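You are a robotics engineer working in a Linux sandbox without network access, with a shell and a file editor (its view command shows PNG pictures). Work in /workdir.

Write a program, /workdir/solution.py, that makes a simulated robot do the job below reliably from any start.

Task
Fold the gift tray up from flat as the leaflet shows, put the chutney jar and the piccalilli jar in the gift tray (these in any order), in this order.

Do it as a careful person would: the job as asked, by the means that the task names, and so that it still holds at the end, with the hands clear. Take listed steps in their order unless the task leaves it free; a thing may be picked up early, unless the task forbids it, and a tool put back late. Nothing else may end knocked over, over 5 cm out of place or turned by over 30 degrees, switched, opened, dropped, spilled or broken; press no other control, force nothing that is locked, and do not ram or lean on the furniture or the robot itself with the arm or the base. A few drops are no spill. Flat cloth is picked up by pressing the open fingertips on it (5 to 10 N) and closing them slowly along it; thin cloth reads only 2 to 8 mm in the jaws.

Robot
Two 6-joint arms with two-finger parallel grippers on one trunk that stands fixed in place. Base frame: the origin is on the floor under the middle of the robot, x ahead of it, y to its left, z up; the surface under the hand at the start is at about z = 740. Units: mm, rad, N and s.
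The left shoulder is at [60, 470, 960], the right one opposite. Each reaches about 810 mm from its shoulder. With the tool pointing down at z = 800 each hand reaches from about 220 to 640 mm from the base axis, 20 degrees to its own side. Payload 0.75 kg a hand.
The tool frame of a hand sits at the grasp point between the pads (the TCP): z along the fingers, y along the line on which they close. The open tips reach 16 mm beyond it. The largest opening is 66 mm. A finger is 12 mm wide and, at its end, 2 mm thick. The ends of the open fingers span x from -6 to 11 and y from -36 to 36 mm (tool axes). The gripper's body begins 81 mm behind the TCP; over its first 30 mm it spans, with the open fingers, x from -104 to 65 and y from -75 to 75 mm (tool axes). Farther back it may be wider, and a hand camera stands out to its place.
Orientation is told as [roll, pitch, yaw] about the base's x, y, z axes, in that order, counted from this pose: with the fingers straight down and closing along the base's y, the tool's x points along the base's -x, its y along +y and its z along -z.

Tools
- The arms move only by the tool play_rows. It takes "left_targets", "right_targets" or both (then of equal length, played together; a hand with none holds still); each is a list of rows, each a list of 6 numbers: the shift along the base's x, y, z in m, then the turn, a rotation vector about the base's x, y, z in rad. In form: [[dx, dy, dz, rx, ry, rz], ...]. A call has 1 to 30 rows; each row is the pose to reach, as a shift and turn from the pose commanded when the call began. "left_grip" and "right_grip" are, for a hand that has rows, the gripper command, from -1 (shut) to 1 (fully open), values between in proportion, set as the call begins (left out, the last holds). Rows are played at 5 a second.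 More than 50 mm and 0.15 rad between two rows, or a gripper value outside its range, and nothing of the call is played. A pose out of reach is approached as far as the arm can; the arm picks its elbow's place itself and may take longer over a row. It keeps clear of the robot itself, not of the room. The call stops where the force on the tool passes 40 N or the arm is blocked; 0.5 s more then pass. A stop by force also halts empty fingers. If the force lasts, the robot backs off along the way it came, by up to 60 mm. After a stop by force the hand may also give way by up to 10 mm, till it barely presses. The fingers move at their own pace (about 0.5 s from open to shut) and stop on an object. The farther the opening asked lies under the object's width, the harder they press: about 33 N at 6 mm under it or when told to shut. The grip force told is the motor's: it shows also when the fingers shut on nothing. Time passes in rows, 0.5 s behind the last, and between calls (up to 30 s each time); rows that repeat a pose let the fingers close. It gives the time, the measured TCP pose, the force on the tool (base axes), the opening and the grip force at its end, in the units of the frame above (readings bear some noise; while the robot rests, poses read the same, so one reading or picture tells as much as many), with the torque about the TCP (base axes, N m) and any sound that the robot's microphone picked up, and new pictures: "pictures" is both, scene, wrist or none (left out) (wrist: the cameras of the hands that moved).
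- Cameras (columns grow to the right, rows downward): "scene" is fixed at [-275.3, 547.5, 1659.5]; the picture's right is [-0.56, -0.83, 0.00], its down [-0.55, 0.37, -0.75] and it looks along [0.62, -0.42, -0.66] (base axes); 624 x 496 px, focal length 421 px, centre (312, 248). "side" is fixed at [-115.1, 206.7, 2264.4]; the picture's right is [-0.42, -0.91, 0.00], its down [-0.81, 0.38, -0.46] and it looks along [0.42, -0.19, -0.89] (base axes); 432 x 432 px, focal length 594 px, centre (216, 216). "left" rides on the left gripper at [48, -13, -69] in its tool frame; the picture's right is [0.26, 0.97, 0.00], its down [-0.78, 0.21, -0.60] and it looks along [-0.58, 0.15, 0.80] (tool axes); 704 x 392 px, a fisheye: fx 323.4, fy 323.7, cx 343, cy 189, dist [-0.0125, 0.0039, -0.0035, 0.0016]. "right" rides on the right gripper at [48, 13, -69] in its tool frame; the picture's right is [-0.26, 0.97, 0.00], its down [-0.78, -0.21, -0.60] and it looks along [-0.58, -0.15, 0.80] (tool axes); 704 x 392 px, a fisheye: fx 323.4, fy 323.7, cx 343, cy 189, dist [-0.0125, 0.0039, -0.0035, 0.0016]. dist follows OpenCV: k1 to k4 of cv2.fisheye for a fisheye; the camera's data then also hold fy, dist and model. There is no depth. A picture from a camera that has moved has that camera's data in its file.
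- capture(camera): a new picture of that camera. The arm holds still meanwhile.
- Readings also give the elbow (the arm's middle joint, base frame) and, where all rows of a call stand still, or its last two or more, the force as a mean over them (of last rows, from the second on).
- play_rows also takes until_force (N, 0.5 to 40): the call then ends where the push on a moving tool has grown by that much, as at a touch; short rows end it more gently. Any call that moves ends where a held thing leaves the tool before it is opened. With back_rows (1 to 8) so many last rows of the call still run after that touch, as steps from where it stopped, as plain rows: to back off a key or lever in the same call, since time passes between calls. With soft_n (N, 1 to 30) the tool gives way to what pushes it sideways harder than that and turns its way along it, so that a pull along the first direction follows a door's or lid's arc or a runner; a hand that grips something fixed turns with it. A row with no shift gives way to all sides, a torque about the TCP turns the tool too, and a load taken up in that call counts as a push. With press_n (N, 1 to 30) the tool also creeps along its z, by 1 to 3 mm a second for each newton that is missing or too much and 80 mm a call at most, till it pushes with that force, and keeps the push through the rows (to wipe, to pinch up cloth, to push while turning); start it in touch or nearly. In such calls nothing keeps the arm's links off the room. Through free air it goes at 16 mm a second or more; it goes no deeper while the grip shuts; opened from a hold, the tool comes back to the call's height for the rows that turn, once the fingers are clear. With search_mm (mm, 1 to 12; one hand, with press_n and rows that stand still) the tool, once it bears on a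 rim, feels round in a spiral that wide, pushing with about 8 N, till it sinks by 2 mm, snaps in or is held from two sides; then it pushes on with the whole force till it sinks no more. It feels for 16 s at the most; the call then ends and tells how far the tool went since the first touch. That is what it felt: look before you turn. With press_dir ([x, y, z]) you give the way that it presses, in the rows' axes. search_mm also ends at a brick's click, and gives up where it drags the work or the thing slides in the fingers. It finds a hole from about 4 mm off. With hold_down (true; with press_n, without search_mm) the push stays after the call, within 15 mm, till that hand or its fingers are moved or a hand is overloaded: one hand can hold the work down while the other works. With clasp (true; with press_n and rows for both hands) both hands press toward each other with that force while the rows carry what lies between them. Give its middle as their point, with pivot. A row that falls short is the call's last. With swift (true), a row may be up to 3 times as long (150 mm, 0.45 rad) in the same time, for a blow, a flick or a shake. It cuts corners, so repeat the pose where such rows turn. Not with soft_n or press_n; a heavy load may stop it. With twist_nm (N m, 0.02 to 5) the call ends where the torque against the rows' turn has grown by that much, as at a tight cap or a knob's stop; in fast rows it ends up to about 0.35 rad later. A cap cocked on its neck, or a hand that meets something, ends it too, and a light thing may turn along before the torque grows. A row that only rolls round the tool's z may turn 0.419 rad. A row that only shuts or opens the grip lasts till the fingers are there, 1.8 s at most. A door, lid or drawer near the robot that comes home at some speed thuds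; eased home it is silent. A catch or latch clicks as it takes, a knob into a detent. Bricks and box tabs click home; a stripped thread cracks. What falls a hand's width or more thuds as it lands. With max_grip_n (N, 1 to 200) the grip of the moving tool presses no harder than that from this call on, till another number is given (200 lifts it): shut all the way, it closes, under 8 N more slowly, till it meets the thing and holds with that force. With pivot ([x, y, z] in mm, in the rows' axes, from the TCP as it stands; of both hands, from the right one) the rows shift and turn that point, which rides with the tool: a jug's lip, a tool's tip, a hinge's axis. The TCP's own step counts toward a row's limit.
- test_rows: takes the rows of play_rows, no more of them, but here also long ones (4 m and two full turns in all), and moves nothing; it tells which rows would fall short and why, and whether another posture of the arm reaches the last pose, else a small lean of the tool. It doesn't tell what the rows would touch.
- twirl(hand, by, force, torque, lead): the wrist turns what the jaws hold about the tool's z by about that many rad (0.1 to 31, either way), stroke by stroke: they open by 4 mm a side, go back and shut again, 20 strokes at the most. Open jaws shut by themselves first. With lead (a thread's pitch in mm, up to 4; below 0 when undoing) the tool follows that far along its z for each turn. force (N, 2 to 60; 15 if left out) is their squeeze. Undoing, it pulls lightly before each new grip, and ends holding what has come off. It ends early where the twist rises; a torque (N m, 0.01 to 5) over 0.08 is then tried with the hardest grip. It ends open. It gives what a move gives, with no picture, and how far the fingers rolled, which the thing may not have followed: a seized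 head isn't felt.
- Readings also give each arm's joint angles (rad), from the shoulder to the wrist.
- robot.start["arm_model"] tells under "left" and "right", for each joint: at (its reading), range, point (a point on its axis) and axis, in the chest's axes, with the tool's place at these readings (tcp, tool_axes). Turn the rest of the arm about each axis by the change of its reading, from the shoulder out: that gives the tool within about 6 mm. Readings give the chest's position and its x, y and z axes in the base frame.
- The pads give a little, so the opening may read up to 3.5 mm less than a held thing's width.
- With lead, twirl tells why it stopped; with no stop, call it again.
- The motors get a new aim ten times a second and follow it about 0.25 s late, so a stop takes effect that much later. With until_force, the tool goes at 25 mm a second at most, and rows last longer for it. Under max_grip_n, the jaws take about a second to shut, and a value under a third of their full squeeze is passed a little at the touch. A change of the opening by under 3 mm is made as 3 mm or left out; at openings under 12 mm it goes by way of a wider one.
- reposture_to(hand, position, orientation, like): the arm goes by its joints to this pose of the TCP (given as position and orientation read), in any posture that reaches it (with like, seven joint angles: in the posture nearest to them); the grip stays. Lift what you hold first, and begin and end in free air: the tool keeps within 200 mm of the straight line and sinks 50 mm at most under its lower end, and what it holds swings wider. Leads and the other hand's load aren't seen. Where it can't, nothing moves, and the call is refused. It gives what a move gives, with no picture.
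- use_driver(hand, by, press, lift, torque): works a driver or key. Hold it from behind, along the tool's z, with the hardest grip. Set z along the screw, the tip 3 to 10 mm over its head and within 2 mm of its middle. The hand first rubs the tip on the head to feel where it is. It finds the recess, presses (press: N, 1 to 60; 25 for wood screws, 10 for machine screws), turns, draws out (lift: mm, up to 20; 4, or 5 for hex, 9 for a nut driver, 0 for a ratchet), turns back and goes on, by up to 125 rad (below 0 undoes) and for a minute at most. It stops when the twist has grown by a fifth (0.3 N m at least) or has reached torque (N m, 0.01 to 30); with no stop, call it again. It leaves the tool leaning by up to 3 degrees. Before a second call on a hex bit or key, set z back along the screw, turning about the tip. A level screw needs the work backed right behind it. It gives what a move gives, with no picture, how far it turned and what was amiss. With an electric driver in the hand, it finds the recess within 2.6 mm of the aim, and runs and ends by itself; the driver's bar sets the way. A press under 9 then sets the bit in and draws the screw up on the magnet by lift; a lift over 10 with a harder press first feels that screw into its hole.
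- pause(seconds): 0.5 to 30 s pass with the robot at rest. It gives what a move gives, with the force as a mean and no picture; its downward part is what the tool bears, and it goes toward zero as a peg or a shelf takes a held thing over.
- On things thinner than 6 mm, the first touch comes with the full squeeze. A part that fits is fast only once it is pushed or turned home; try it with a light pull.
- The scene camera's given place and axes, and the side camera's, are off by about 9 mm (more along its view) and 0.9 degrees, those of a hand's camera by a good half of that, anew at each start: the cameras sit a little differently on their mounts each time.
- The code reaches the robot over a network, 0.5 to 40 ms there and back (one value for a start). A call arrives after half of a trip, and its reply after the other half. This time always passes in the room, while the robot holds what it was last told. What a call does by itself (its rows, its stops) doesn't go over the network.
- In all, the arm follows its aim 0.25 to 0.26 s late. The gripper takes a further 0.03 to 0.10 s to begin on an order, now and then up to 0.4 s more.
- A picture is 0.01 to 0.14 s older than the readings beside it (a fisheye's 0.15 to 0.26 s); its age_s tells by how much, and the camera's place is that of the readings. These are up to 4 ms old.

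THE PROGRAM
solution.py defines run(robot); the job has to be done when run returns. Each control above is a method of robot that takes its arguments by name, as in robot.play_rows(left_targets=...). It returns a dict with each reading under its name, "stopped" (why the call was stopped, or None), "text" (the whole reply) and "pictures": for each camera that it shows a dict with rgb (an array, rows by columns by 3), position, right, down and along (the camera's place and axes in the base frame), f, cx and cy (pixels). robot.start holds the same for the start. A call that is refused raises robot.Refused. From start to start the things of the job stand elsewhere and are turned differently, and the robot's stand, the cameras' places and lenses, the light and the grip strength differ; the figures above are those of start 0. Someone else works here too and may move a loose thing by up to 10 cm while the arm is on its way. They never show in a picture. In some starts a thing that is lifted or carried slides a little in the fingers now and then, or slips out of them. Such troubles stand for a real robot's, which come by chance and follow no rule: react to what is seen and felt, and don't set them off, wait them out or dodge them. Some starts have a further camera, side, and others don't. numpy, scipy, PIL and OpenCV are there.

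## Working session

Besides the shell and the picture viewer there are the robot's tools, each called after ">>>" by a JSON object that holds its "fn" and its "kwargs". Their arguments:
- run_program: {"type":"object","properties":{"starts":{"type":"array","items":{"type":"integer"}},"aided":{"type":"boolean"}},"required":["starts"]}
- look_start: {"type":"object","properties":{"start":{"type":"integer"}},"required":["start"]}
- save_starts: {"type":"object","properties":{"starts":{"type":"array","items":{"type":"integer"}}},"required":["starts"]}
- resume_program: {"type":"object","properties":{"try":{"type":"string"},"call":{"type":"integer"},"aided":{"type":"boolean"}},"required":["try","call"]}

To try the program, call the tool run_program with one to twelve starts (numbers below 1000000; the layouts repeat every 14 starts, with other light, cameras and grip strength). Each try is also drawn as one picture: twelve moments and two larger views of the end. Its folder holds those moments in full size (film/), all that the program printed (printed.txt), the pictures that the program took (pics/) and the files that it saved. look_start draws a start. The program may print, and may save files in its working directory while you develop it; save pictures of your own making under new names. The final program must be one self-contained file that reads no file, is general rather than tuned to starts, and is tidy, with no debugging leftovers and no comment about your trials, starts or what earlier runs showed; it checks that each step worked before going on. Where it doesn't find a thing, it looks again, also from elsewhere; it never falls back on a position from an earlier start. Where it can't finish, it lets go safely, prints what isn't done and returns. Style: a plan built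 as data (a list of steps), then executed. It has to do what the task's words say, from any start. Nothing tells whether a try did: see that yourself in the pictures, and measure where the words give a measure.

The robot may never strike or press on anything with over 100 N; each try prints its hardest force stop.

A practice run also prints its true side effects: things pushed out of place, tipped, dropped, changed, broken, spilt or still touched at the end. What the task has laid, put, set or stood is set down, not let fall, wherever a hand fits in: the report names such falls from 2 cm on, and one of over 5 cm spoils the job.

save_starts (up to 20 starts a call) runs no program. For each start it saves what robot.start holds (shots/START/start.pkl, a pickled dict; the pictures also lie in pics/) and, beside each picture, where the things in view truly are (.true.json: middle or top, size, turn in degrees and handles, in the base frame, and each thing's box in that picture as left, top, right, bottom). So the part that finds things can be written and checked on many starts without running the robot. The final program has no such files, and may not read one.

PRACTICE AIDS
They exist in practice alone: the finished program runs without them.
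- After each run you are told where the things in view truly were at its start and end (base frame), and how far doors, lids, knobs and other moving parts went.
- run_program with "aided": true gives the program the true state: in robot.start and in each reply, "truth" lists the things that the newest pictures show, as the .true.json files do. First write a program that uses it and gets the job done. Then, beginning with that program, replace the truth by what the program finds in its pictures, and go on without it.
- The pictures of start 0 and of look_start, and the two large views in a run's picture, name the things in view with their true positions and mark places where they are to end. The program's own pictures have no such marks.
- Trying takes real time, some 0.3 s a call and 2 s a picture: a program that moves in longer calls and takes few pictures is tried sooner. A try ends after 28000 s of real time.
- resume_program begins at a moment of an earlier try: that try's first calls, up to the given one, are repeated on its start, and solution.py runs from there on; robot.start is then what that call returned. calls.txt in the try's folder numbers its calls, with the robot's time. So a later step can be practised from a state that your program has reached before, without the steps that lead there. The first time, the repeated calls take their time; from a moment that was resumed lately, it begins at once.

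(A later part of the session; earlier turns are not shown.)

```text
truly, at the end (base frame, mm): gift tray middle [378.0, -3.0, 741.0], turned 89.0 degrees; chutney jar middle [434.0, 414.0, 762.0], turned 124.0 degrees; gift tray inside top [374.0, -3.0, 742.0], turned 89.0 degrees; piccalilli jar middle [420.0, -421.0, 762.0], turned -175.0 degrees; gift tray right inner wall middle [380.0, 164.0, 748.0], turned to 15.1 degrees (shut 90.0, open 0.0); gift tray right wall top middle [380.0, 137.0, 741.0], turned to 1.2 degrees (shut 90.0, open 0.0); gift tray right outer wall middle [379.0, 109.0, 741.0], turned to -0.0 degrees (shut 90.0, open 0.0); gift tray right front ear middle [441.0, 103.0, 765.0], turned to -10.1 degrees (shut 90.0, open 0.0); gift tray right back ear middle [317.0, 105.0, 765.0], turned to -12.7 degrees (shut 90.0, open 0.0); gift tray left inner wall middle [376.0, -171.0, 748.0], turned to 13.9 degrees (shut 90.0, open 0.0); gift tray front wall middle [435.0, -4.0, 767.0], turned to 87.7 degrees (shut 90.0, open 0.0); gift tray left wall top middle [377.0, -144.0, 741.0], turned to 1.2 degrees (shut 90.0, open 0.0); gift tray back wall middle [322.0, -3.0, 767.0], turned to 88.9 degrees (shut 90.0, open 0.0); gift tray left back ear middle [315.0, -110.0, 765.0], turned to -12.7 degrees (shut 90.0, open 0.0); gift tray left front ear middle [438.0, -111.0, 765.0], turned to -10.1 degrees (shut 90.0, open 0.0); gift tray left outer wall middle [377.0, -115.0, 741.0], turned to -0.0 degrees (shut 90.0, open 0.0)
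truly, parts that move: gift tray left front ear turns from 90 (shut) to 0 (open) degrees: -0 at the start, -23.8 to 0.3 on the way, -10.1 at the end; gift tray left wall top turns from 90 (shut) to 0 (open) degrees: -0 at the start, -0 to 2.8 on the way, 1.2 at the end; gift tray left inner wall turns from 90 (shut) to 0 (open) degrees: -0 at the start, -0.5 to 39.5 on the way, 13.9 at the end; gift tray left outer wall turns from 90 (shut) to 0 (open) degrees: 0 at the start, -0.2 to 0.3 on the way, -0 at the end; gift tray front wall turns from 90 (shut) to 0 (open) degrees: -0 at the start, -0 to 147.4 on the way, 87.7 at the end; gift tray left back ear turns from 90 (shut) to 0 (open) degrees: 0 at the start, -27.7 to 0.1 on the way, -12.7 at the end; gift tray right inner wall turns from 90 (shut) to 0 (open) degrees: -0 at the start, -0.5 to 41.2 on the way, 15.1 at the end; gift tray right wall top turns from 90 (shut) to 0 (open) degrees: -0 at the start, -0 to 2 on the way, 1.2 at the end
P: Not done: lift the edge of the flap on the left; fold in the ears on the right; fold in

start 68: the program ran to its end; ended at 612 s after 262 calls; force stops 0; side effects: none; picture: runs/035_start68/film.png
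truly, at the start (base frame, mm): gift tray middle [429.0, -76.0, 741.0], turned 133.0 degrees; chutney jar middle [446.0, 249.0, 762.0], turned 146.0 degrees; gift tray inside top [426.0, -78.0, 742.0], turned 133.0 degrees; piccalilli jar middle [391.0, -287.0, 762.0], turned -11.0 degrees; gift tray back wall middle [369.0, -132.0, 741.0], turned to -0.0 degrees (shut 90.0, open 0.0); gift tray left back ear middle [443.0, -209.0, 741.0], turned to 0.0 degrees (shut 90.0, open 0.0); gift tray left outer wall middle [505.0, -158.0, 741.0], turned to 0.0 degrees (shut 90.0, open 0.0); gift tray left wall top middle [524.0, -178.0, 741.0], turned to -0.0 degrees (shut 90.0, open 0.0); gift tray right back ear middle [296.0, -52.0, 741.0], turned to -0.0 degrees (shut 90.0, open 0.0); gift tray right inner wall middle [314.0, 47.0, 741.0], turned to -0.0 degrees (shut 90.0, open 0.0); gift tray left inner wall middle [543.0, -199.0, 741.0], turned to -0.0 degrees (shut 90.0, open 0.0); gift tray right wall top middle [333.0, 27.0, 741.0], turned to -0.0 degrees (shut 90.0, open 0.0); gift tray right outer wall middle [352.0, 6.0, 741.0], turned to 0.0 degrees (shut 90.0, open 0.0); gift tray right front ear middle [414.0, 58.0, 741.0], turned to -0.0 degrees (shut 90.0, open 0.0); gift tray left front ear middle [561.0, -100.0, 741.0], turned to -0.0 degrees (shut 90.0, open 0.0); gift tray front wall middle [489.0, -20.0, 741.0], turned to -0.0 degrees (shut 90.0, open 0.0)
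truly, at the end (base frame, mm): gift tray middle [376.0, -1.0, 741.0], turned 89.0 degrees; chutney jar middle [375.0, 34.0, 764.0], turned 62.0 degrees; gift tray inside top [372.0, -1.0, 742.0], turned 89.0 degrees; piccalilli jar middle [373.0, -36.0, 764.0], turned 71.0 degrees; gift tray left wall top middle [374.0, -85.0, 793.0], turned to 88.7 degrees (shut 90.0, open 0.0); gift tray right wall top middle [378.0, 83.0, 793.0], turned to 89.5 degrees (shut 90.0, open 0.0); gift tray left outer wall middle [374.0, -87.0, 767.0], turned to 89.5 degrees (shut 90.0, open 0.0); gift tray left inner wall middle [374.0, -82.0, 767.0], turned to 91.4 degrees (shut 90.0, open 0.0); gift tray left front ear middle [406.0, -85.0, 765.0], turned to 89.5 degrees (shut 90.0, open 0.0); gift tray right outer wall middle [378.0, 85.0, 767.0], turned to 89.5 degrees (shut 90.0, open 0.0); gift tray left back ear middle [342.0, -84.0, 766.0], turned to 89.5 degrees (shut 90.0, open 0.0); gift tray right inner wall middle [378.0, 80.0, 767.0], turned to 90.9 degrees (shut 90.0, open 0.0); gift tray right back ear middle [346.0, 83.0, 766.0], turned to 89.5 degrees (shut 90.0, open 0.0); gift tray right front ear middle [409.0, 82.0, 765.0], turned to 89.5 degrees (shut 90.0, open 0.0); gift tray front wall middle [432.0, -2.0, 767.0], turned to 90.5 degrees (shut 90.0, open 0.0); gift tray back wall middle [320.0, 0.0, 767.0], turned to 89.2 degrees (shut 90.0, open 0.0)
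truly, parts that move: gift tray back wall turns from 90 (shut) to 0 (open) degrees: -0 at the start, -0.1 to 147.9 on the way, 89.2 at the end; gift tray left back ear turns from 90 (shut) to 0 (open) degrees: 0 at the start, -25.2 to 158.6 on the way, 89.5 at the end; gift tray left outer wall turns from 90 (shut) to 0 (open) degrees: 0 at the start, -0.2 to 90.6 on the way, 89.5 at the end; gift tray left wall top turns from 90 (shut) to 0 (open) degrees: -0 at the start, -0 to 103.6 on the way, 88.7 at the end; gift tray right back ear turns from 90 (shut) to 0 (open) degrees: -0 at the start, -25.2 to 159.6 on the way, 89.5 at the end; gift tray right inner wall turns from 90 (shut) to 0 (open) degrees: -0 at the start, -0.8 to 106.8 on the way, 90.9 at the end; gift tray left inner wall turns from 90 (shut) to 0 (open) degrees: -0 at the start, -0 to 107.2 on the way, 91.4 at the end; gift tray right wall top turns from 90 (shut) to 0 (open) degrees: -0 at the start, -0.1 to 103 on the way, 89.5 at the end
P: The tray is folded and holds both jars.

start 69: the program ran to its end; ended at 582 s after 251 calls; force stops 1, the hardest at 40 N; side effects: none; picture: runs/035_start69/film.png
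truly, at the start (base frame, mm): gift tray middle [499.0, 17.0, 741.0], turned -71.0 degrees; chutney jar middle [514.0, 251.0, 762.0], turned -79.0 degrees; gift tray inside top [503.0, 18.0, 742.0], turned -71.0 degrees; piccalilli jar middle [313.0, -286.0, 762.0], turned -16.0 degrees; gift tray right front ear middle [458.0, -111.0, 741.0], turned to -0.0 degrees (shut 90.0, open 0.0); gift tray front wall middle [421.0, -9.0, 741.0], turned to -0.0 degrees (shut 90.0, open 0.0); gift tray right outer wall middle [535.0, -89.0, 741.0], turned to 0.0 degrees (shut 90.0, open 0.0); gift tray right wall top middle [544.0, -116.0, 741.0], turned to -0.0 degrees (shut 90.0, open 0.0); gift tray right inner wall middle [553.0, -142.0, 741.0], turned to -0.0 degrees (shut 90.0, open 0.0); gift tray left front ear middle [388.0, 94.0, 741.0], turned to -0.0 degrees (shut 90.0, open 0.0); gift tray right back ear middle [610.0, -59.0, 741.0], turned to -0.0 degrees (shut 90.0, open 0.0); gift tray left inner wall middle [445.0, 176.0, 741.0], turned to -0.0 degrees (shut 90.0, open 0.0); gift tray left wall top middle [454.0, 150.0, 741.0], turned to -0.0 degrees (shut 90.0, open 0.0); gift tray left outer wall middle [463.0, 123.0, 741.0], turned to 0.0 degrees (shut 90.0, open 0.0); gift tray back wall middle [577.0, 43.0, 741.0], turned to -0.0 degrees (shut 90.0, open 0.0); gift tray left back ear middle [541.0, 145.0, 741.0], turned to 0.0 degrees (shut 90.0, open 0.0)
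truly, at the end (base frame, mm): gift tray middle [379.0, -6.0, 741.0], turned 91.0 degrees; chutney jar middle [375.0, 29.0, 764.0], turned -162.0 degrees; gift tray inside top [375.0, -7.0, 742.0], turned 91.0 degrees; piccalilli jar middle [380.0, -40.0, 764.0], turned 47.0 degrees; gift tray left wall top middle [380.0, -90.0, 793.0], turned to 89.4 degrees (shut 90.0, open 0.0); gift tray right wall top middle [377.0, 77.0, 793.0], turned to 88.8 degrees (shut 90.0, open 0.0); gift tray left outer wall middle [380.0, -92.0, 767.0], turned to 89.5 degrees (shut 90.0, open 0.0); gift tray left inner wall middle [380.0, -88.0, 767.0], turned to 90.7 degrees (shut 90.0, open 0.0); gift tray left back ear middle [348.0, -91.0, 766.0], turned to 89.5 degrees (shut 90.0, open 0.0); gift tray right outer wall middle [377.0, 80.0, 767.0], turned to 89.5 degrees (shut 90.0, open 0.0); gift tray left front ear middle [412.0, -90.0, 766.0], turned to 89.5 degrees (shut 90.0, open 0.0); gift tray right inner wall middle [377.0, 75.0, 767.0], turned to 91.6 degrees (shut 90.0, open 0.0); gift tray right back ear middle [346.0, 77.0, 766.0], turned to 89.5 degrees (shut 90.0, open 0.0); gift tray right front ear middle [409.0, 78.0, 766.0], turned to 89.5 degrees (shut 90.0, open 0.0); gift tray back wall middle [322.0, -7.0, 767.0], turned to 89.4 degrees (shut 90.0, open 0.0); gift tray front wall middle [435.0, -6.0, 767.0], turned to 89.4 degrees (shut 90.0, open 0.0)
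truly, parts that move: gift tray right front ear turns from 90 (shut) to 0 (open) degrees: -0 at the start, -32.7 to 155.6 on the way, 89.5 at the end; gift tray front wall turns from 90 (shut) to 0 (open) degrees: -0 at the start, -0 to 150.9 on the way, 89.4 at the end; gift tray right outer wall turns from 90 (shut) to 0 (open) degrees: 0 at the start, -0.2 to 90.6 on the way, 89.5 at the end; gift tray right wall top turns from 90 (shut) to 0 (open) degrees: -0 at the start, -0 to 102.6 on the way, 88.8 at the end; gift tray right inner wall turns from 90 (shut) to 0 (open) degrees: -0 at the start, -0.2 to 101.3 on the way, 91.6 at the end; gift tray left front ear turns from 90 (shut) to 0 (open) degrees: -0 at the start, -32.7 to 157.7 on the way, 89.5 at the end; gift tray right back ear turns from 90 (shut) to 0 (open) degrees: -0 at the start, -32 to 161.8 on the way, 89.5 at the end; gift tray left inner wall turns from 90 (shut) to 0 (open) degrees: -0 at the start, -0.5 to 107.8 on the way, 90.7 at the end
P: The tray is folded and holds both jars.

start 71: the program ran to its end; ended at 276 s after 119 calls; force stops 4, the hardest at 40 N; side effects: gifttray is still touched; picture: runs/035_start71/film.png
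truly, at the start (base frame, mm): gift tray middle [417.0, 4.0, 741.0], turned -123.0 degrees; chutney jar middle [358.0, 240.0, 762.0], turned -173.0 degrees; gift tray inside top [421.0, 2.0, 742.0], turned -123.0 degrees; piccalilli jar middle [450.0, -316.0, 762.0], turned 27.0 degrees; gift tray right back ear middle [426.0, -130.0, 741.0], turned to -0.0 degrees (shut 90.0, open 0.0); gift tray right inner wall middle [326.0, -137.0, 741.0], turned to -0.0 degrees (shut 90.0, open 0.0); gift tray right wall top middle [341.0, -114.0, 741.0], turned to -0.0 degrees (shut 90.0, open 0.0); gift tray right outer wall middle [356.0, -90.0, 741.0], turned to 0.0 degrees (shut 90.0, open 0.0); gift tray right front ear middle [291.0, -43.0, 741.0], turned to -0.0 degrees (shut 90.0, open 0.0); gift tray back wall middle [486.0, -41.0, 741.0], turned to -0.0 degrees (shut 90.0, open 0.0); gift tray front wall middle [348.0, 49.0, 741.0], turned to -0.0 degrees (shut 90.0, open 0.0); gift tray left front ear middle [409.0, 138.0, 741.0], turned to -0.0 degrees (shut 90.0, open 0.0); gift tray left back ear middle [544.0, 50.0, 741.0], turned to 0.0 degrees (shut 90.0, open 0.0); gift tray left outer wall middle [478.0, 98.0, 741.0], turned to 0.0 degrees (shut 90.0, open 0.0); gift tray left wall top middle [494.0, 121.0, 741.0], turned to -0.0 degrees (shut 90.0, open 0.0); gift tray left inner wall middle [509.0, 145.0, 741.0], turned to -0.0 degrees (shut 90.0, open 0.0)
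truly, at the end (base frame, mm): gift tray middle [368.0, -20.0, 741.0], turned 152.0 degrees; gift tray inside top [366.0, -24.0, 742.0], turned 152.0 degrees; piccalilli jar middle [436.0, -422.0, 762.0], turned 28.0 degrees; gift tray front wall middle [406.0, 51.0, 750.0], turned to 20.2 degrees (shut 90.0, open 0.0); gift tray right front ear middle [309.0, 100.0, 750.0], turned to 0.6 degrees (shut 90.0, open 0.0); gift tray right outer wall middle [269.0, 32.0, 741.0], turned to 0.6 degrees (shut 90.0, open 0.0); gift tray back wall middle [342.0, -70.0, 767.0], turned to 89.4 degrees (shut 90.0, open 0.0); gift tray right wall top middle [244.0, 45.0, 742.0], turned to 0.1 degrees (shut 90.0, open 0.0); gift tray left front ear middle [500.0, -1.0, 750.0], turned to 0.3 degrees (shut 90.0, open 0.0); gift tray right back ear middle [244.0, -26.0, 765.0], turned to -15.2 degrees (shut 90.0, open 0.0); gift tray left outer wall middle [467.0, -72.0, 741.0], turned to 0.2 degrees (shut 90.0, open 0.0); gift tray right inner wall middle [219.0, 58.0, 742.0], turned to 0.0 degrees (shut 90.0, open 0.0); gift tray left back ear middle [434.0, -126.0, 765.0], turned to -15.2 degrees (shut 90.0, open 0.0); gift tray left wall top middle [492.0, -86.0, 741.0], turned to -0.2 degrees (shut 90.0, open 0.0); gift tray left inner wall middle [517.0, -99.0, 741.0], turned to -0.2 degrees (shut 90.0, open 0.0); leaflet middle [786.0, -158.0, 873.0], turned -104.0 degrees
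truly, parts that move: gift tray right back ear turns from 90 (shut) to 0 (open) degrees: -0 at the start, -31.8 to 0.6 on the way, -15.2 at the end; gift tray right inner wall turns from 90 (shut) to 0 (open) degrees: -0 at the start, -0 to -0 on the way, 0 at the end; gift tray right wall top turns from 90 (shut) to 0 (open) degrees: -0 at the start, -0 to 0.1 on the way, 0.1 at the end; gift tray right outer wall turns from 90 (shut) to 0 (open) degrees: 0 at the start, 0 to 0.9 on the way, 0.6 at the end; gift tray right front ear turns from 90 (shut) to 0 (open) degrees: -0 at the start, -0 to 0.7 on the way, 0.6 at the end; gift tray back wall turns from 90 (shut) to 0 (open) degrees: -0 at the start, -0 to 150.8 on the way, 89.4 at the end; gift tray front wall turns from 90 (shut) to 0 (open) degrees: -0 at the start, -0 to 49.6 on the way, 20.2 at the end; gift tray left front ear turns from 90 (shut) to 0 (open) degrees: -0 at the start, -0 to 0.4 on the way, 0.3 at the end
P: Not done: lift the edge of the long wall on the left; raise the long wall on the left;

start 74: the program ran to its end; ended at 611 s after 257 calls; force stops 1, the hardest at 40 N; side effects: none; picture: runs/035_start74/film.png
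truly, at the start (base frame, mm): gift tray middle [349.0, -135.0, 741.0], turned 5.0 degrees; chutney jar middle [310.0, 237.0, 762.0], turned -15.0 degrees; gift tray inside top [349.0, -131.0, 742.0], turned 5.0 degrees; piccalilli jar middle [361.0, -379.0, 762.0], turned -94.0 degrees; gift tray back wall middle [342.0, -53.0, 741.0], turned to -0.0 degrees (shut 90.0, open 0.0); gift tray right back ear middle [449.0, -45.0, 741.0], turned to -0.0 degrees (shut 90.0, open 0.0); gift tray front wall middle [357.0, -217.0, 741.0], turned to -0.0 degrees (shut 90.0, open 0.0); gift tray left back ear middle [235.0, -65.0, 741.0], turned to 0.0 degrees (shut 90.0, open 0.0); gift tray left front ear middle [249.0, -225.0, 741.0], turned to -0.0 degrees (shut 90.0, open 0.0); gift tray right front ear middle [464.0, -205.0, 741.0], turned to -0.0 degrees (shut 90.0, open 0.0); gift tray left outer wall middle [238.0, -145.0, 741.0], turned to 0.0 degrees (shut 90.0, open 0.0); gift tray right outer wall middle [461.0, -125.0, 741.0], turned to 0.0 degrees (shut 90.0, open 0.0); gift tray left wall top middle [210.0, -148.0, 741.0], turned to -0.0 degrees (shut 90.0, open 0.0); gift tray right wall top middle [489.0, -122.0, 741.0], turned to -0.0 degrees (shut 90.0, open 0.0); gift tray left inner wall middle [182.0, -150.0, 741.0], turned to -0.0 degrees (shut 90.0, open 0.0); gift tray right inner wall middle [517.0, -120.0, 741.0], turned to -0.0 degrees (shut 90.0, open 0.0)
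truly, at the end (base frame, mm): gift tray middle [369.0, -2.0, 741.0], turned -93.0 degrees; chutney jar middle [369.0, 31.0, 764.0], turned -99.0 degrees; piccalilli jar middle [369.0, -37.0, 764.0], turned -13.0 degrees; gift tray right wall top middle [365.0, -86.0, 793.0], turned to 87.8 degrees (shut 90.0, open 0.0); gift tray left wall top middle [373.0, 82.0, 793.0], turned to 88.7 degrees (shut 90.0, open 0.0); gift tray right outer wall middle [365.0, -88.0, 767.0], turned to 89.5 degrees (shut 90.0, open 0.0); gift tray right inner wall middle [365.0, -83.0, 768.0], turned to 92.3 degrees (shut 90.0, open 0.0); gift tray right back ear middle [397.0, -87.0, 765.0], turned to 89.5 degrees (shut 90.0, open 0.0); gift tray left outer wall middle [373.0, 84.0, 767.0], turned to 89.5 degrees (shut 90.0, open 0.0); gift tray right front ear middle [333.0, -84.0, 766.0], turned to 89.5 degrees (shut 90.0, open 0.0); gift tray left inner wall middle [373.0, 79.0, 767.0], turned to 91.7 degrees (shut 90.0, open 0.0); gift tray left front ear middle [341.0, 83.0, 766.0], turned to 89.5 degrees (shut 90.0, open 0.0); gift tray left back ear middle [404.0, 80.0, 765.0], turned to 89.5 degrees (shut 90.0, open 0.0); gift tray back wall middle [425.0, -5.0, 767.0], turned to 90.7 degrees (shut 90.0, open 0.0); gift tray front wall middle [313.0, 1.0, 767.0], turned to 89.4 degrees (shut 90.0, open 0.0); leaflet middle [767.0, -69.0, 873.0], turned -88.0 degrees
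truly, parts that move: gift tray back wall turns from 90 (shut) to 0 (open) degrees: -0 at the start, -0.1 to 152.2 on the way, 90.7 at the end; gift tray right back ear turns from 90 (shut) to 0 (open) degrees: -0 at the start, -39 to 157.1 on the way, 89.5 at the end; gift tray front wall turns from 90 (shut) to 0 (open) degrees: -0 at the start, -0.1 to 149.6 on the way, 89.4 at the end; gift tray left back ear turns from 90 (shut) to 0 (open) degrees: 0 at the start, -39 to 161.5 on the way, 89.5 at the end; gift tray left front ear turns from 90 (shut) to 0 (open) degrees: -0 at the start, -27.7 to 158.8 on the way, 89.5 at the end; gift tray right front ear turns from 90 (shut) to 0 (open) degrees: -0 at the start, -27.7 to 159.2 on the way, 89.5 at the end; gift tray left outer wall turns from 90 (shut) to 0 (open) degrees: 0 at the start, -0.2 to 90.6 on the way, 89.5 at the end; gift tray right outer wall turns from 90 (shut) to 0 (open) degrees: 0 at the start, -0.2 to 90.6 on the way, 89.5 at the end
P: The tray is folded and holds both jars.
```

```bash
cd /workdir && ls && ls tries 2>/dev/null | tail -30; cat tools/sum.sh; wc -l src/*.py
```

```text
__pycache__
exp
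keep
pics
runs
shots
solution.py
src
start0
tools
view
#!/bin/bash
cd /workdir; for d in runs/$1*; do echo "${d#runs/} $(tail -1 $d/out.txt | cut -c4-60) :: $(grep "^P: [a-z]" $d/out.txt | sort | uniq -c | awk '$1>1' | sed 's/ *\([0-9]*\) P: /\1x /; s/lift the edge of the/pinch/; s/ on the//; s/turn a long wall to the/turn/' | tr '\n' ';')"; grep -n "^P:   \|FAIL\|Traceback" $d/out.txt | cut -c1-110 | sed 's/^/      /' | head -8; done
   90 src/a_math.py
  471 src/b_vision.py
   77 src/c_kin.py
  197 src/d_rig.py
  104 src/e_job.py
  329 src/f_fold.py
  195 src/g_jars.py
   82 src/h_plan.py
  102 src/lab.py
  131 src/xlib.py
 1778 total
```

```bash
cd /workdir && cat src/d_rig.py src/h_plan.py
```

```text
# ----------------------------------------------------------------------------
# Moving and looking. Poses given to the rig are true ones: it makes up for the
# offsets of the joint readings, the joints' friction and the arm's droop.
# ----------------------------------------------------------------------------

OPEN = 66.0
FULL_GRIP = 200
JOINT_SLACK = vec(2.7, 11.5, 7, 2, 3, 0) / 1000  # how far each joint trails its aim


class Trouble(Exception):
    """Something did not go as planned."""


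class Slipped(Trouble):
    """What a hand held has left it."""


class Arm:
    def __init__(self, hand, reply):
        self.hand = hand
        self.offsets = np.zeros(6)  # true joint angles less the readings
        self.droop = vec(-4, 0, -2.5)  # outward, sideways, up
        self.sag = np.radians([0, 1.3, 0])  # and the turn about these ways
        self.mount = None
        self.restart(reply)
        if np.linalg.norm(rotvec(self.command[:3, :3])) < 0.06:  # it has sagged from a level command
            self.command = pose(self.command[:3, 3])

    def restart(self, reply):
        """After a stop the robot's command is the pose that it reads."""
        self.command = read_pose(reply, self.hand)
        self.joints, self.lag = joints_for(self.hand, self.command), np.zeros(6)

    def aim(self):
        return chain(self.hand, self.joints + self.offsets)[0]

    def true_pose(self, reply):
        return chain(self.hand, joints_for(self.hand, read_pose(reply, self.hand)) + self.offsets)[0]

    def lead(self, target):
        """The next command, such that the hand comes to the target."""
        joints = joints_for(self.hand, target) - self.offsets
        self.lag = np.clip(self.lag + 5 * (joints - self.joints), -JOINT_SLACK, JOINT_SLACK)
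        self.joints = joints
        ahead, waist = chain(self.hand, joints + self.lag)[0], turn([0, 0, joints[0]])
        return pose(ahead[:3, 3] - waist @ self.droop, turn(-waist @ self.sag) @ ahead[:3, :3])

    def learn_droop(self, reply):
        reached, meant = read_pose(reply, self.hand), chain(self.hand, self.joints)[0]
        waist = turn([0, 0, self.joints[0]])
        self.droop = self.droop + 0.7 * np.clip(waist.T @ (reached - meant)[:3, 3], -6, 6)
        self.sag = self.sag + 0.7 * np.clip(waist.T @ rotvec(reached[:3, :3] @ meant[:3, :3].T), -0.03, 0.03)


def row_count(start, end, pace):
    angle = np.linalg.norm(rotvec(end[:3, :3] @ start[:3, :3].T))
    return int(np.ceil(max(np.linalg.norm(end[:3, 3] - start[:3, 3]) / pace, angle / 0.13, 1e-3)))


def straight(start, end, count):
    spin = rotvec(end[:3, :3] @ start[:3, :3].T)
    return [pose(start[:3, 3] + (end[:3, 3] - start[:3, 3]) * share, turn(spin * share) @ start[:3, :3])
            for share in np.arange(1, count + 1) / count]


def swing(hand, start, end):
    """Poses from start to end on which the joints turn evenly and the hand's height does too."""
    first, last = joints_for(hand, start), joints_for(hand, end)
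    count = int(np.ceil(np.abs(last - first).max() / 0.04)) + 1
    fine = []
    for share in np.arange(1, count + 1) / count:
        here = chain(hand, first + (last - first) * share)[0]
        fine.append(pose(start[:3, 3] + (end[:3, 3] - start[:3, 3]) * share, here[:3, :3]))
    kept = [start]
    for here, following in zip(fine, fine[1:]):
        if row_count(kept[-1], following, 28) > 1:
            kept.append(here)
    return kept[1:] + [end]


class Rig:
    def __init__(self, robot):
        self.robot, self.reply = robot, robot.start
        self.arms = {hand: Arm(hand, self.reply) for hand in HANDS}
        self.clicks = 0

    def note(self, reply):
        self.reply = reply
        self.clicks += str(reply.get("heard")).count("click")

    def now(self, hand):
        return self.arms[hand].true_pose(self.reply)

    def aim(self, hand):
        return self.arms[hand].aim()

    def opening(self, hand):
        return self.reply[hand + "_gripper_width"]

    def move(self, paths, pace=28, rest=1, grip=None, **options):
        """Plays {hand: [poses]} together, pose by pose, at `pace` mm a row.

        grip is {hand: opening in mm}. A move that is stopped raises Trouble.
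        """
        rows = {hand: [self.aim(hand)] for hand in paths}
        for index in range(max(map(len, paths.values()))):
            goals = {hand: path[min(index, len(path) - 1)] for hand, path in paths.items()}
            count = max(row_count(rows[hand][-1], goals[hand], pace) for hand in paths)
            for hand in paths:
                rows[hand] += straight(rows[hand][-1], goals[hand], count)
        for hand in paths:
            rows[hand] = rows[hand][1:] + rows[hand][-1:] * rest
            if min(reach_margin(hand, row) for row in rows[hand]) < 0:
                raise Trouble(f"the {hand} hand cannot reach there")
        total, pictures = len(rows[hand]), options.pop("pictures", None)
        for first in range(0, total, 30):
            call = dict(options, **({"pictures": pictures} if pictures and first + 30 >= total else {}))
            for hand in paths:
                arm, begin = self.arms[hand], self.arms[hand].command
                commands = [arm.lead(row) for row in rows[hand][first:first + 30]]
                call[hand + "_targets"] = [[*((row[:3, 3] - begin[:3, 3]) / 1000).tolist(),
                                            *rotvec(row[:3, :3] @ begin[:3, :3].T).tolist()] for row in commands]
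                arm.command = commands[-1]
                if grip and hand in grip:
                    call[hand + "_grip"] = 2 * grip[hand] / OPEN - 1
            self.note(self.robot.play_rows(**call))
            stop = self.reply["stopped"] or ("out of reach" if "out of reach" in self.reply["text"] else None)
            if stop:
                for arm in self.arms.values():
                    arm.restart(self.reply)
                raise (Slipped if "left the tool" in stop else Trouble)(stop)

    def travel(self, goals, **options):
        """Takes hands through free air to {hand: pose or [poses]}."""
        paths = {}
        for hand, goal in goals.items():
            stations = [self.aim(hand)] + (goal if isinstance(goal, list) else [goal])
            paths[hand] = [row for leg in zip(stations, stations[1:]) for row in swing(hand, *leg)]
        self.move(paths, **options)
        for hand in goals:
            self.arms[hand].learn_droop(self.reply)

    def grip(self, hand, opening, force=FULL_GRIP, rest=2):
        self.move({hand: [self.aim(hand)]}, grip={hand: opening}, max_grip_n=force, rest=rest)
        return self.opening(hand)

    def rise(self, hands, height=75):
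        """Takes the push off the hands, and lifts them straight up."""
        self.move({hand: [shifted(self.now(hand), 0, 0, z) for z in (0, 15, height)] for hand in hands}, pace=20, rest=0)

    def wait(self, seconds):
        self.note(self.robot.pause(seconds=seconds))

    def view(self, hand):
        """A picture of that hand's camera, placed where it truly is, with the grippers masked."""
        arm = self.arms[hand]
        pictures = self.reply.get("pictures") or {}
        view = View(pictures.get(hand) or self.robot.capture(camera=hand)["pictures"][hand])
        given = inverse(read_pose(self.reply, hand)) @ view.pose
        if arm.mount is None:
            arm.mount = calibrate_mount(view, given, self.opening(hand))
        view.mount = given if arm.mount is None else arm.mount
        view.pose = self.now(hand) @ view.mount
        for which in HANDS:
            parts = [on_finger(part, side, self.opening(which)) for part in (FINGER_BLADE, FINGER_HEEL) for side in (1, -1)]
            if which != hand:
                parts += [np.array(list(product(*box.T))) for box in BODY_BOXES]
            for part in parts:
                view.cover(carry(inverse(view.pose) @ self.now(which), part), 3)
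        return view


def solve_offsets(sightings, card):
    """The joint offsets of both arms, the card's pose, and how ill they fit, from sightings of the still card.

    A sighting is (hand, joint readings, the card in the hand frame, its covariance).
    """
    spread = np.tile(np.radians([1.2, 1.2, 1.5, 3.5, 3.5, 3.5]), 2)
    roughness = np.diag(np.concatenate([[0.7] * 3, np.radians([0.3] * 3)]) ** 2)

    def misses(values):
        offsets = dict(zip(HANDS, (values[:12] * spread).reshape(2, 6)))
        place, result = on_table(*values[12:]), [values[:12]]
        for hand, joints, seen, covariance in sightings:
            here = chain(hand, joints + offsets[hand])[0]
            miss = unnudge(inverse(here @ seen) @ place)
            result.append(np.linalg.solve(np.linalg.cholesky(covariance + roughness), miss))
            result.append((here[:3, 3] - chain(hand, joints)[0][:3, 3]) / 12)
        return np.concatenate(result)

    first = np.concatenate([np.zeros(12), card[:2, 3], [heading(card)]])
    values = least_squares(misses, least_squares(misses, first).x, loss="soft_l1", f_scale=2).x
    return (dict(zip(HANDS, (values[:12] * spread).reshape(2, 6))), on_table(*values[12:]),
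            np.sqrt(np.mean(misses(values) ** 2)))


# ----------------------------------------------------------------------------
# The plan
# ----------------------------------------------------------------------------

# A step's action is repeated, `tries` times at most, till `done` holds. Both get the job and
# the step's `given` values. With a `place`, the tray is first brought back there if it has strayed.
Step = namedtuple("Step", "title action done given place tries", defaults=((), None, 3))


def for_both_hands(title, action, done, *given, **more):
    return [Step(f"{title} on the {hand}", action, done, (hand, *given), **more) for hand in ("right", "left")]


def for_both_jars(title, action, done, **more):
    return [Step(title.format(name), action, done, (number,), **more) for number, name in enumerate(("left", "right"))]


PLAN = [
    Step("find the flat tray", survey, lambda job: job.card is not None),
    Step("find the jars", find_jars, lambda job: len(job.jars) == 2, tries=2),
    *for_both_jars("clear the {} jar out of the way", park_jar, jar_is_handy, tries=4),
    *[step for hand, place in WALL_PLACE.items() for step in (
        Step(f"turn a long wall to the {hand} hand", bring_tray, in_place, (place,), tries=7),
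        Step(f"lift the edge of the long wall on the {hand}", crack_crease, edge_lifted, (hand, "wall"), place, 10),
        Step(f"raise the long wall on the {hand}", raise_wall, wall_stands, (hand,), place))],
    Step("turn the tray's ends to the hands", bring_tray, in_place, (ENDS_PLACE,), tries=4),
    *for_both_hands("lift the edge of the flap", crack_crease, edge_lifted, "flap", place=ENDS_PLACE, tries=8),
    *for_both_hands("fold in the ears", fold_ears, lambda job, hand: not open_ears(job, hand), place=ENDS_PLACE),
    Step("square the long walls", square_walls, lambda job, hand: walls_square(job), ("left",), ENDS_PLACE),
    *for_both_hands("lift the end", lift_end, end_lifted, place=ENDS_PLACE),
    *for_both_hands("roll over and lock the end", close_end, end_closed, place=ENDS_PLACE),
    *for_both_jars("put the {} jar in the tray", pack_jar, jar_in_tray, place=ENDS_PLACE, tries=4),
]


def let_go(job):
    """Eases the jaws of each hand that is down at the work, and draws it back along its fingers."""
    rig = job.rig
    for hand in HANDS:
        here = rig.now(hand)
        if here[2, 3] > TABLE + 130:
            continue
        rig.grip(hand, min(rig.opening(hand) + 10, OPEN))
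        back = here @ pose((0, 0, 40))
        rig.move({hand: [back, shifted(back, 0, 0, max(0, TABLE + 130 - back[2, 3]))]}, pace=15, rest=0)


def attempt(job, action, *given):
    """Tries an action once, then looks at the tray."""
    try:
        action(job, *given)
    except Trouble as trouble:
        print(f"  {trouble}")
        let_go(job)
    if job.card is not None:
        job.inspect()


def carry_out(job, step):
    for _ in range(step.tries):
        if step.done(job, *step.given):
            return True
        print(step.title)
        for _ in range(3):
            if step.place and not in_place(job, step.place, 22, 12):
                attempt(job, bring_tray, step.place)
        attempt(job, step.action, *step.given)
    return step.done(job, *step.given)


def run(robot):
    job, left = Job(robot), list(PLAN)
    try:
        while left and carry_out(job, left[0]):
            left.pop(0)
    except (Trouble, robot.Refused) as trouble:
        print(f"  {trouble}")
        with suppress(Trouble, robot.Refused):
            let_go(job)
    print("Not done: " + "; ".join(step.title for step in left) if left else "The tray is folded and holds both jars.")
```

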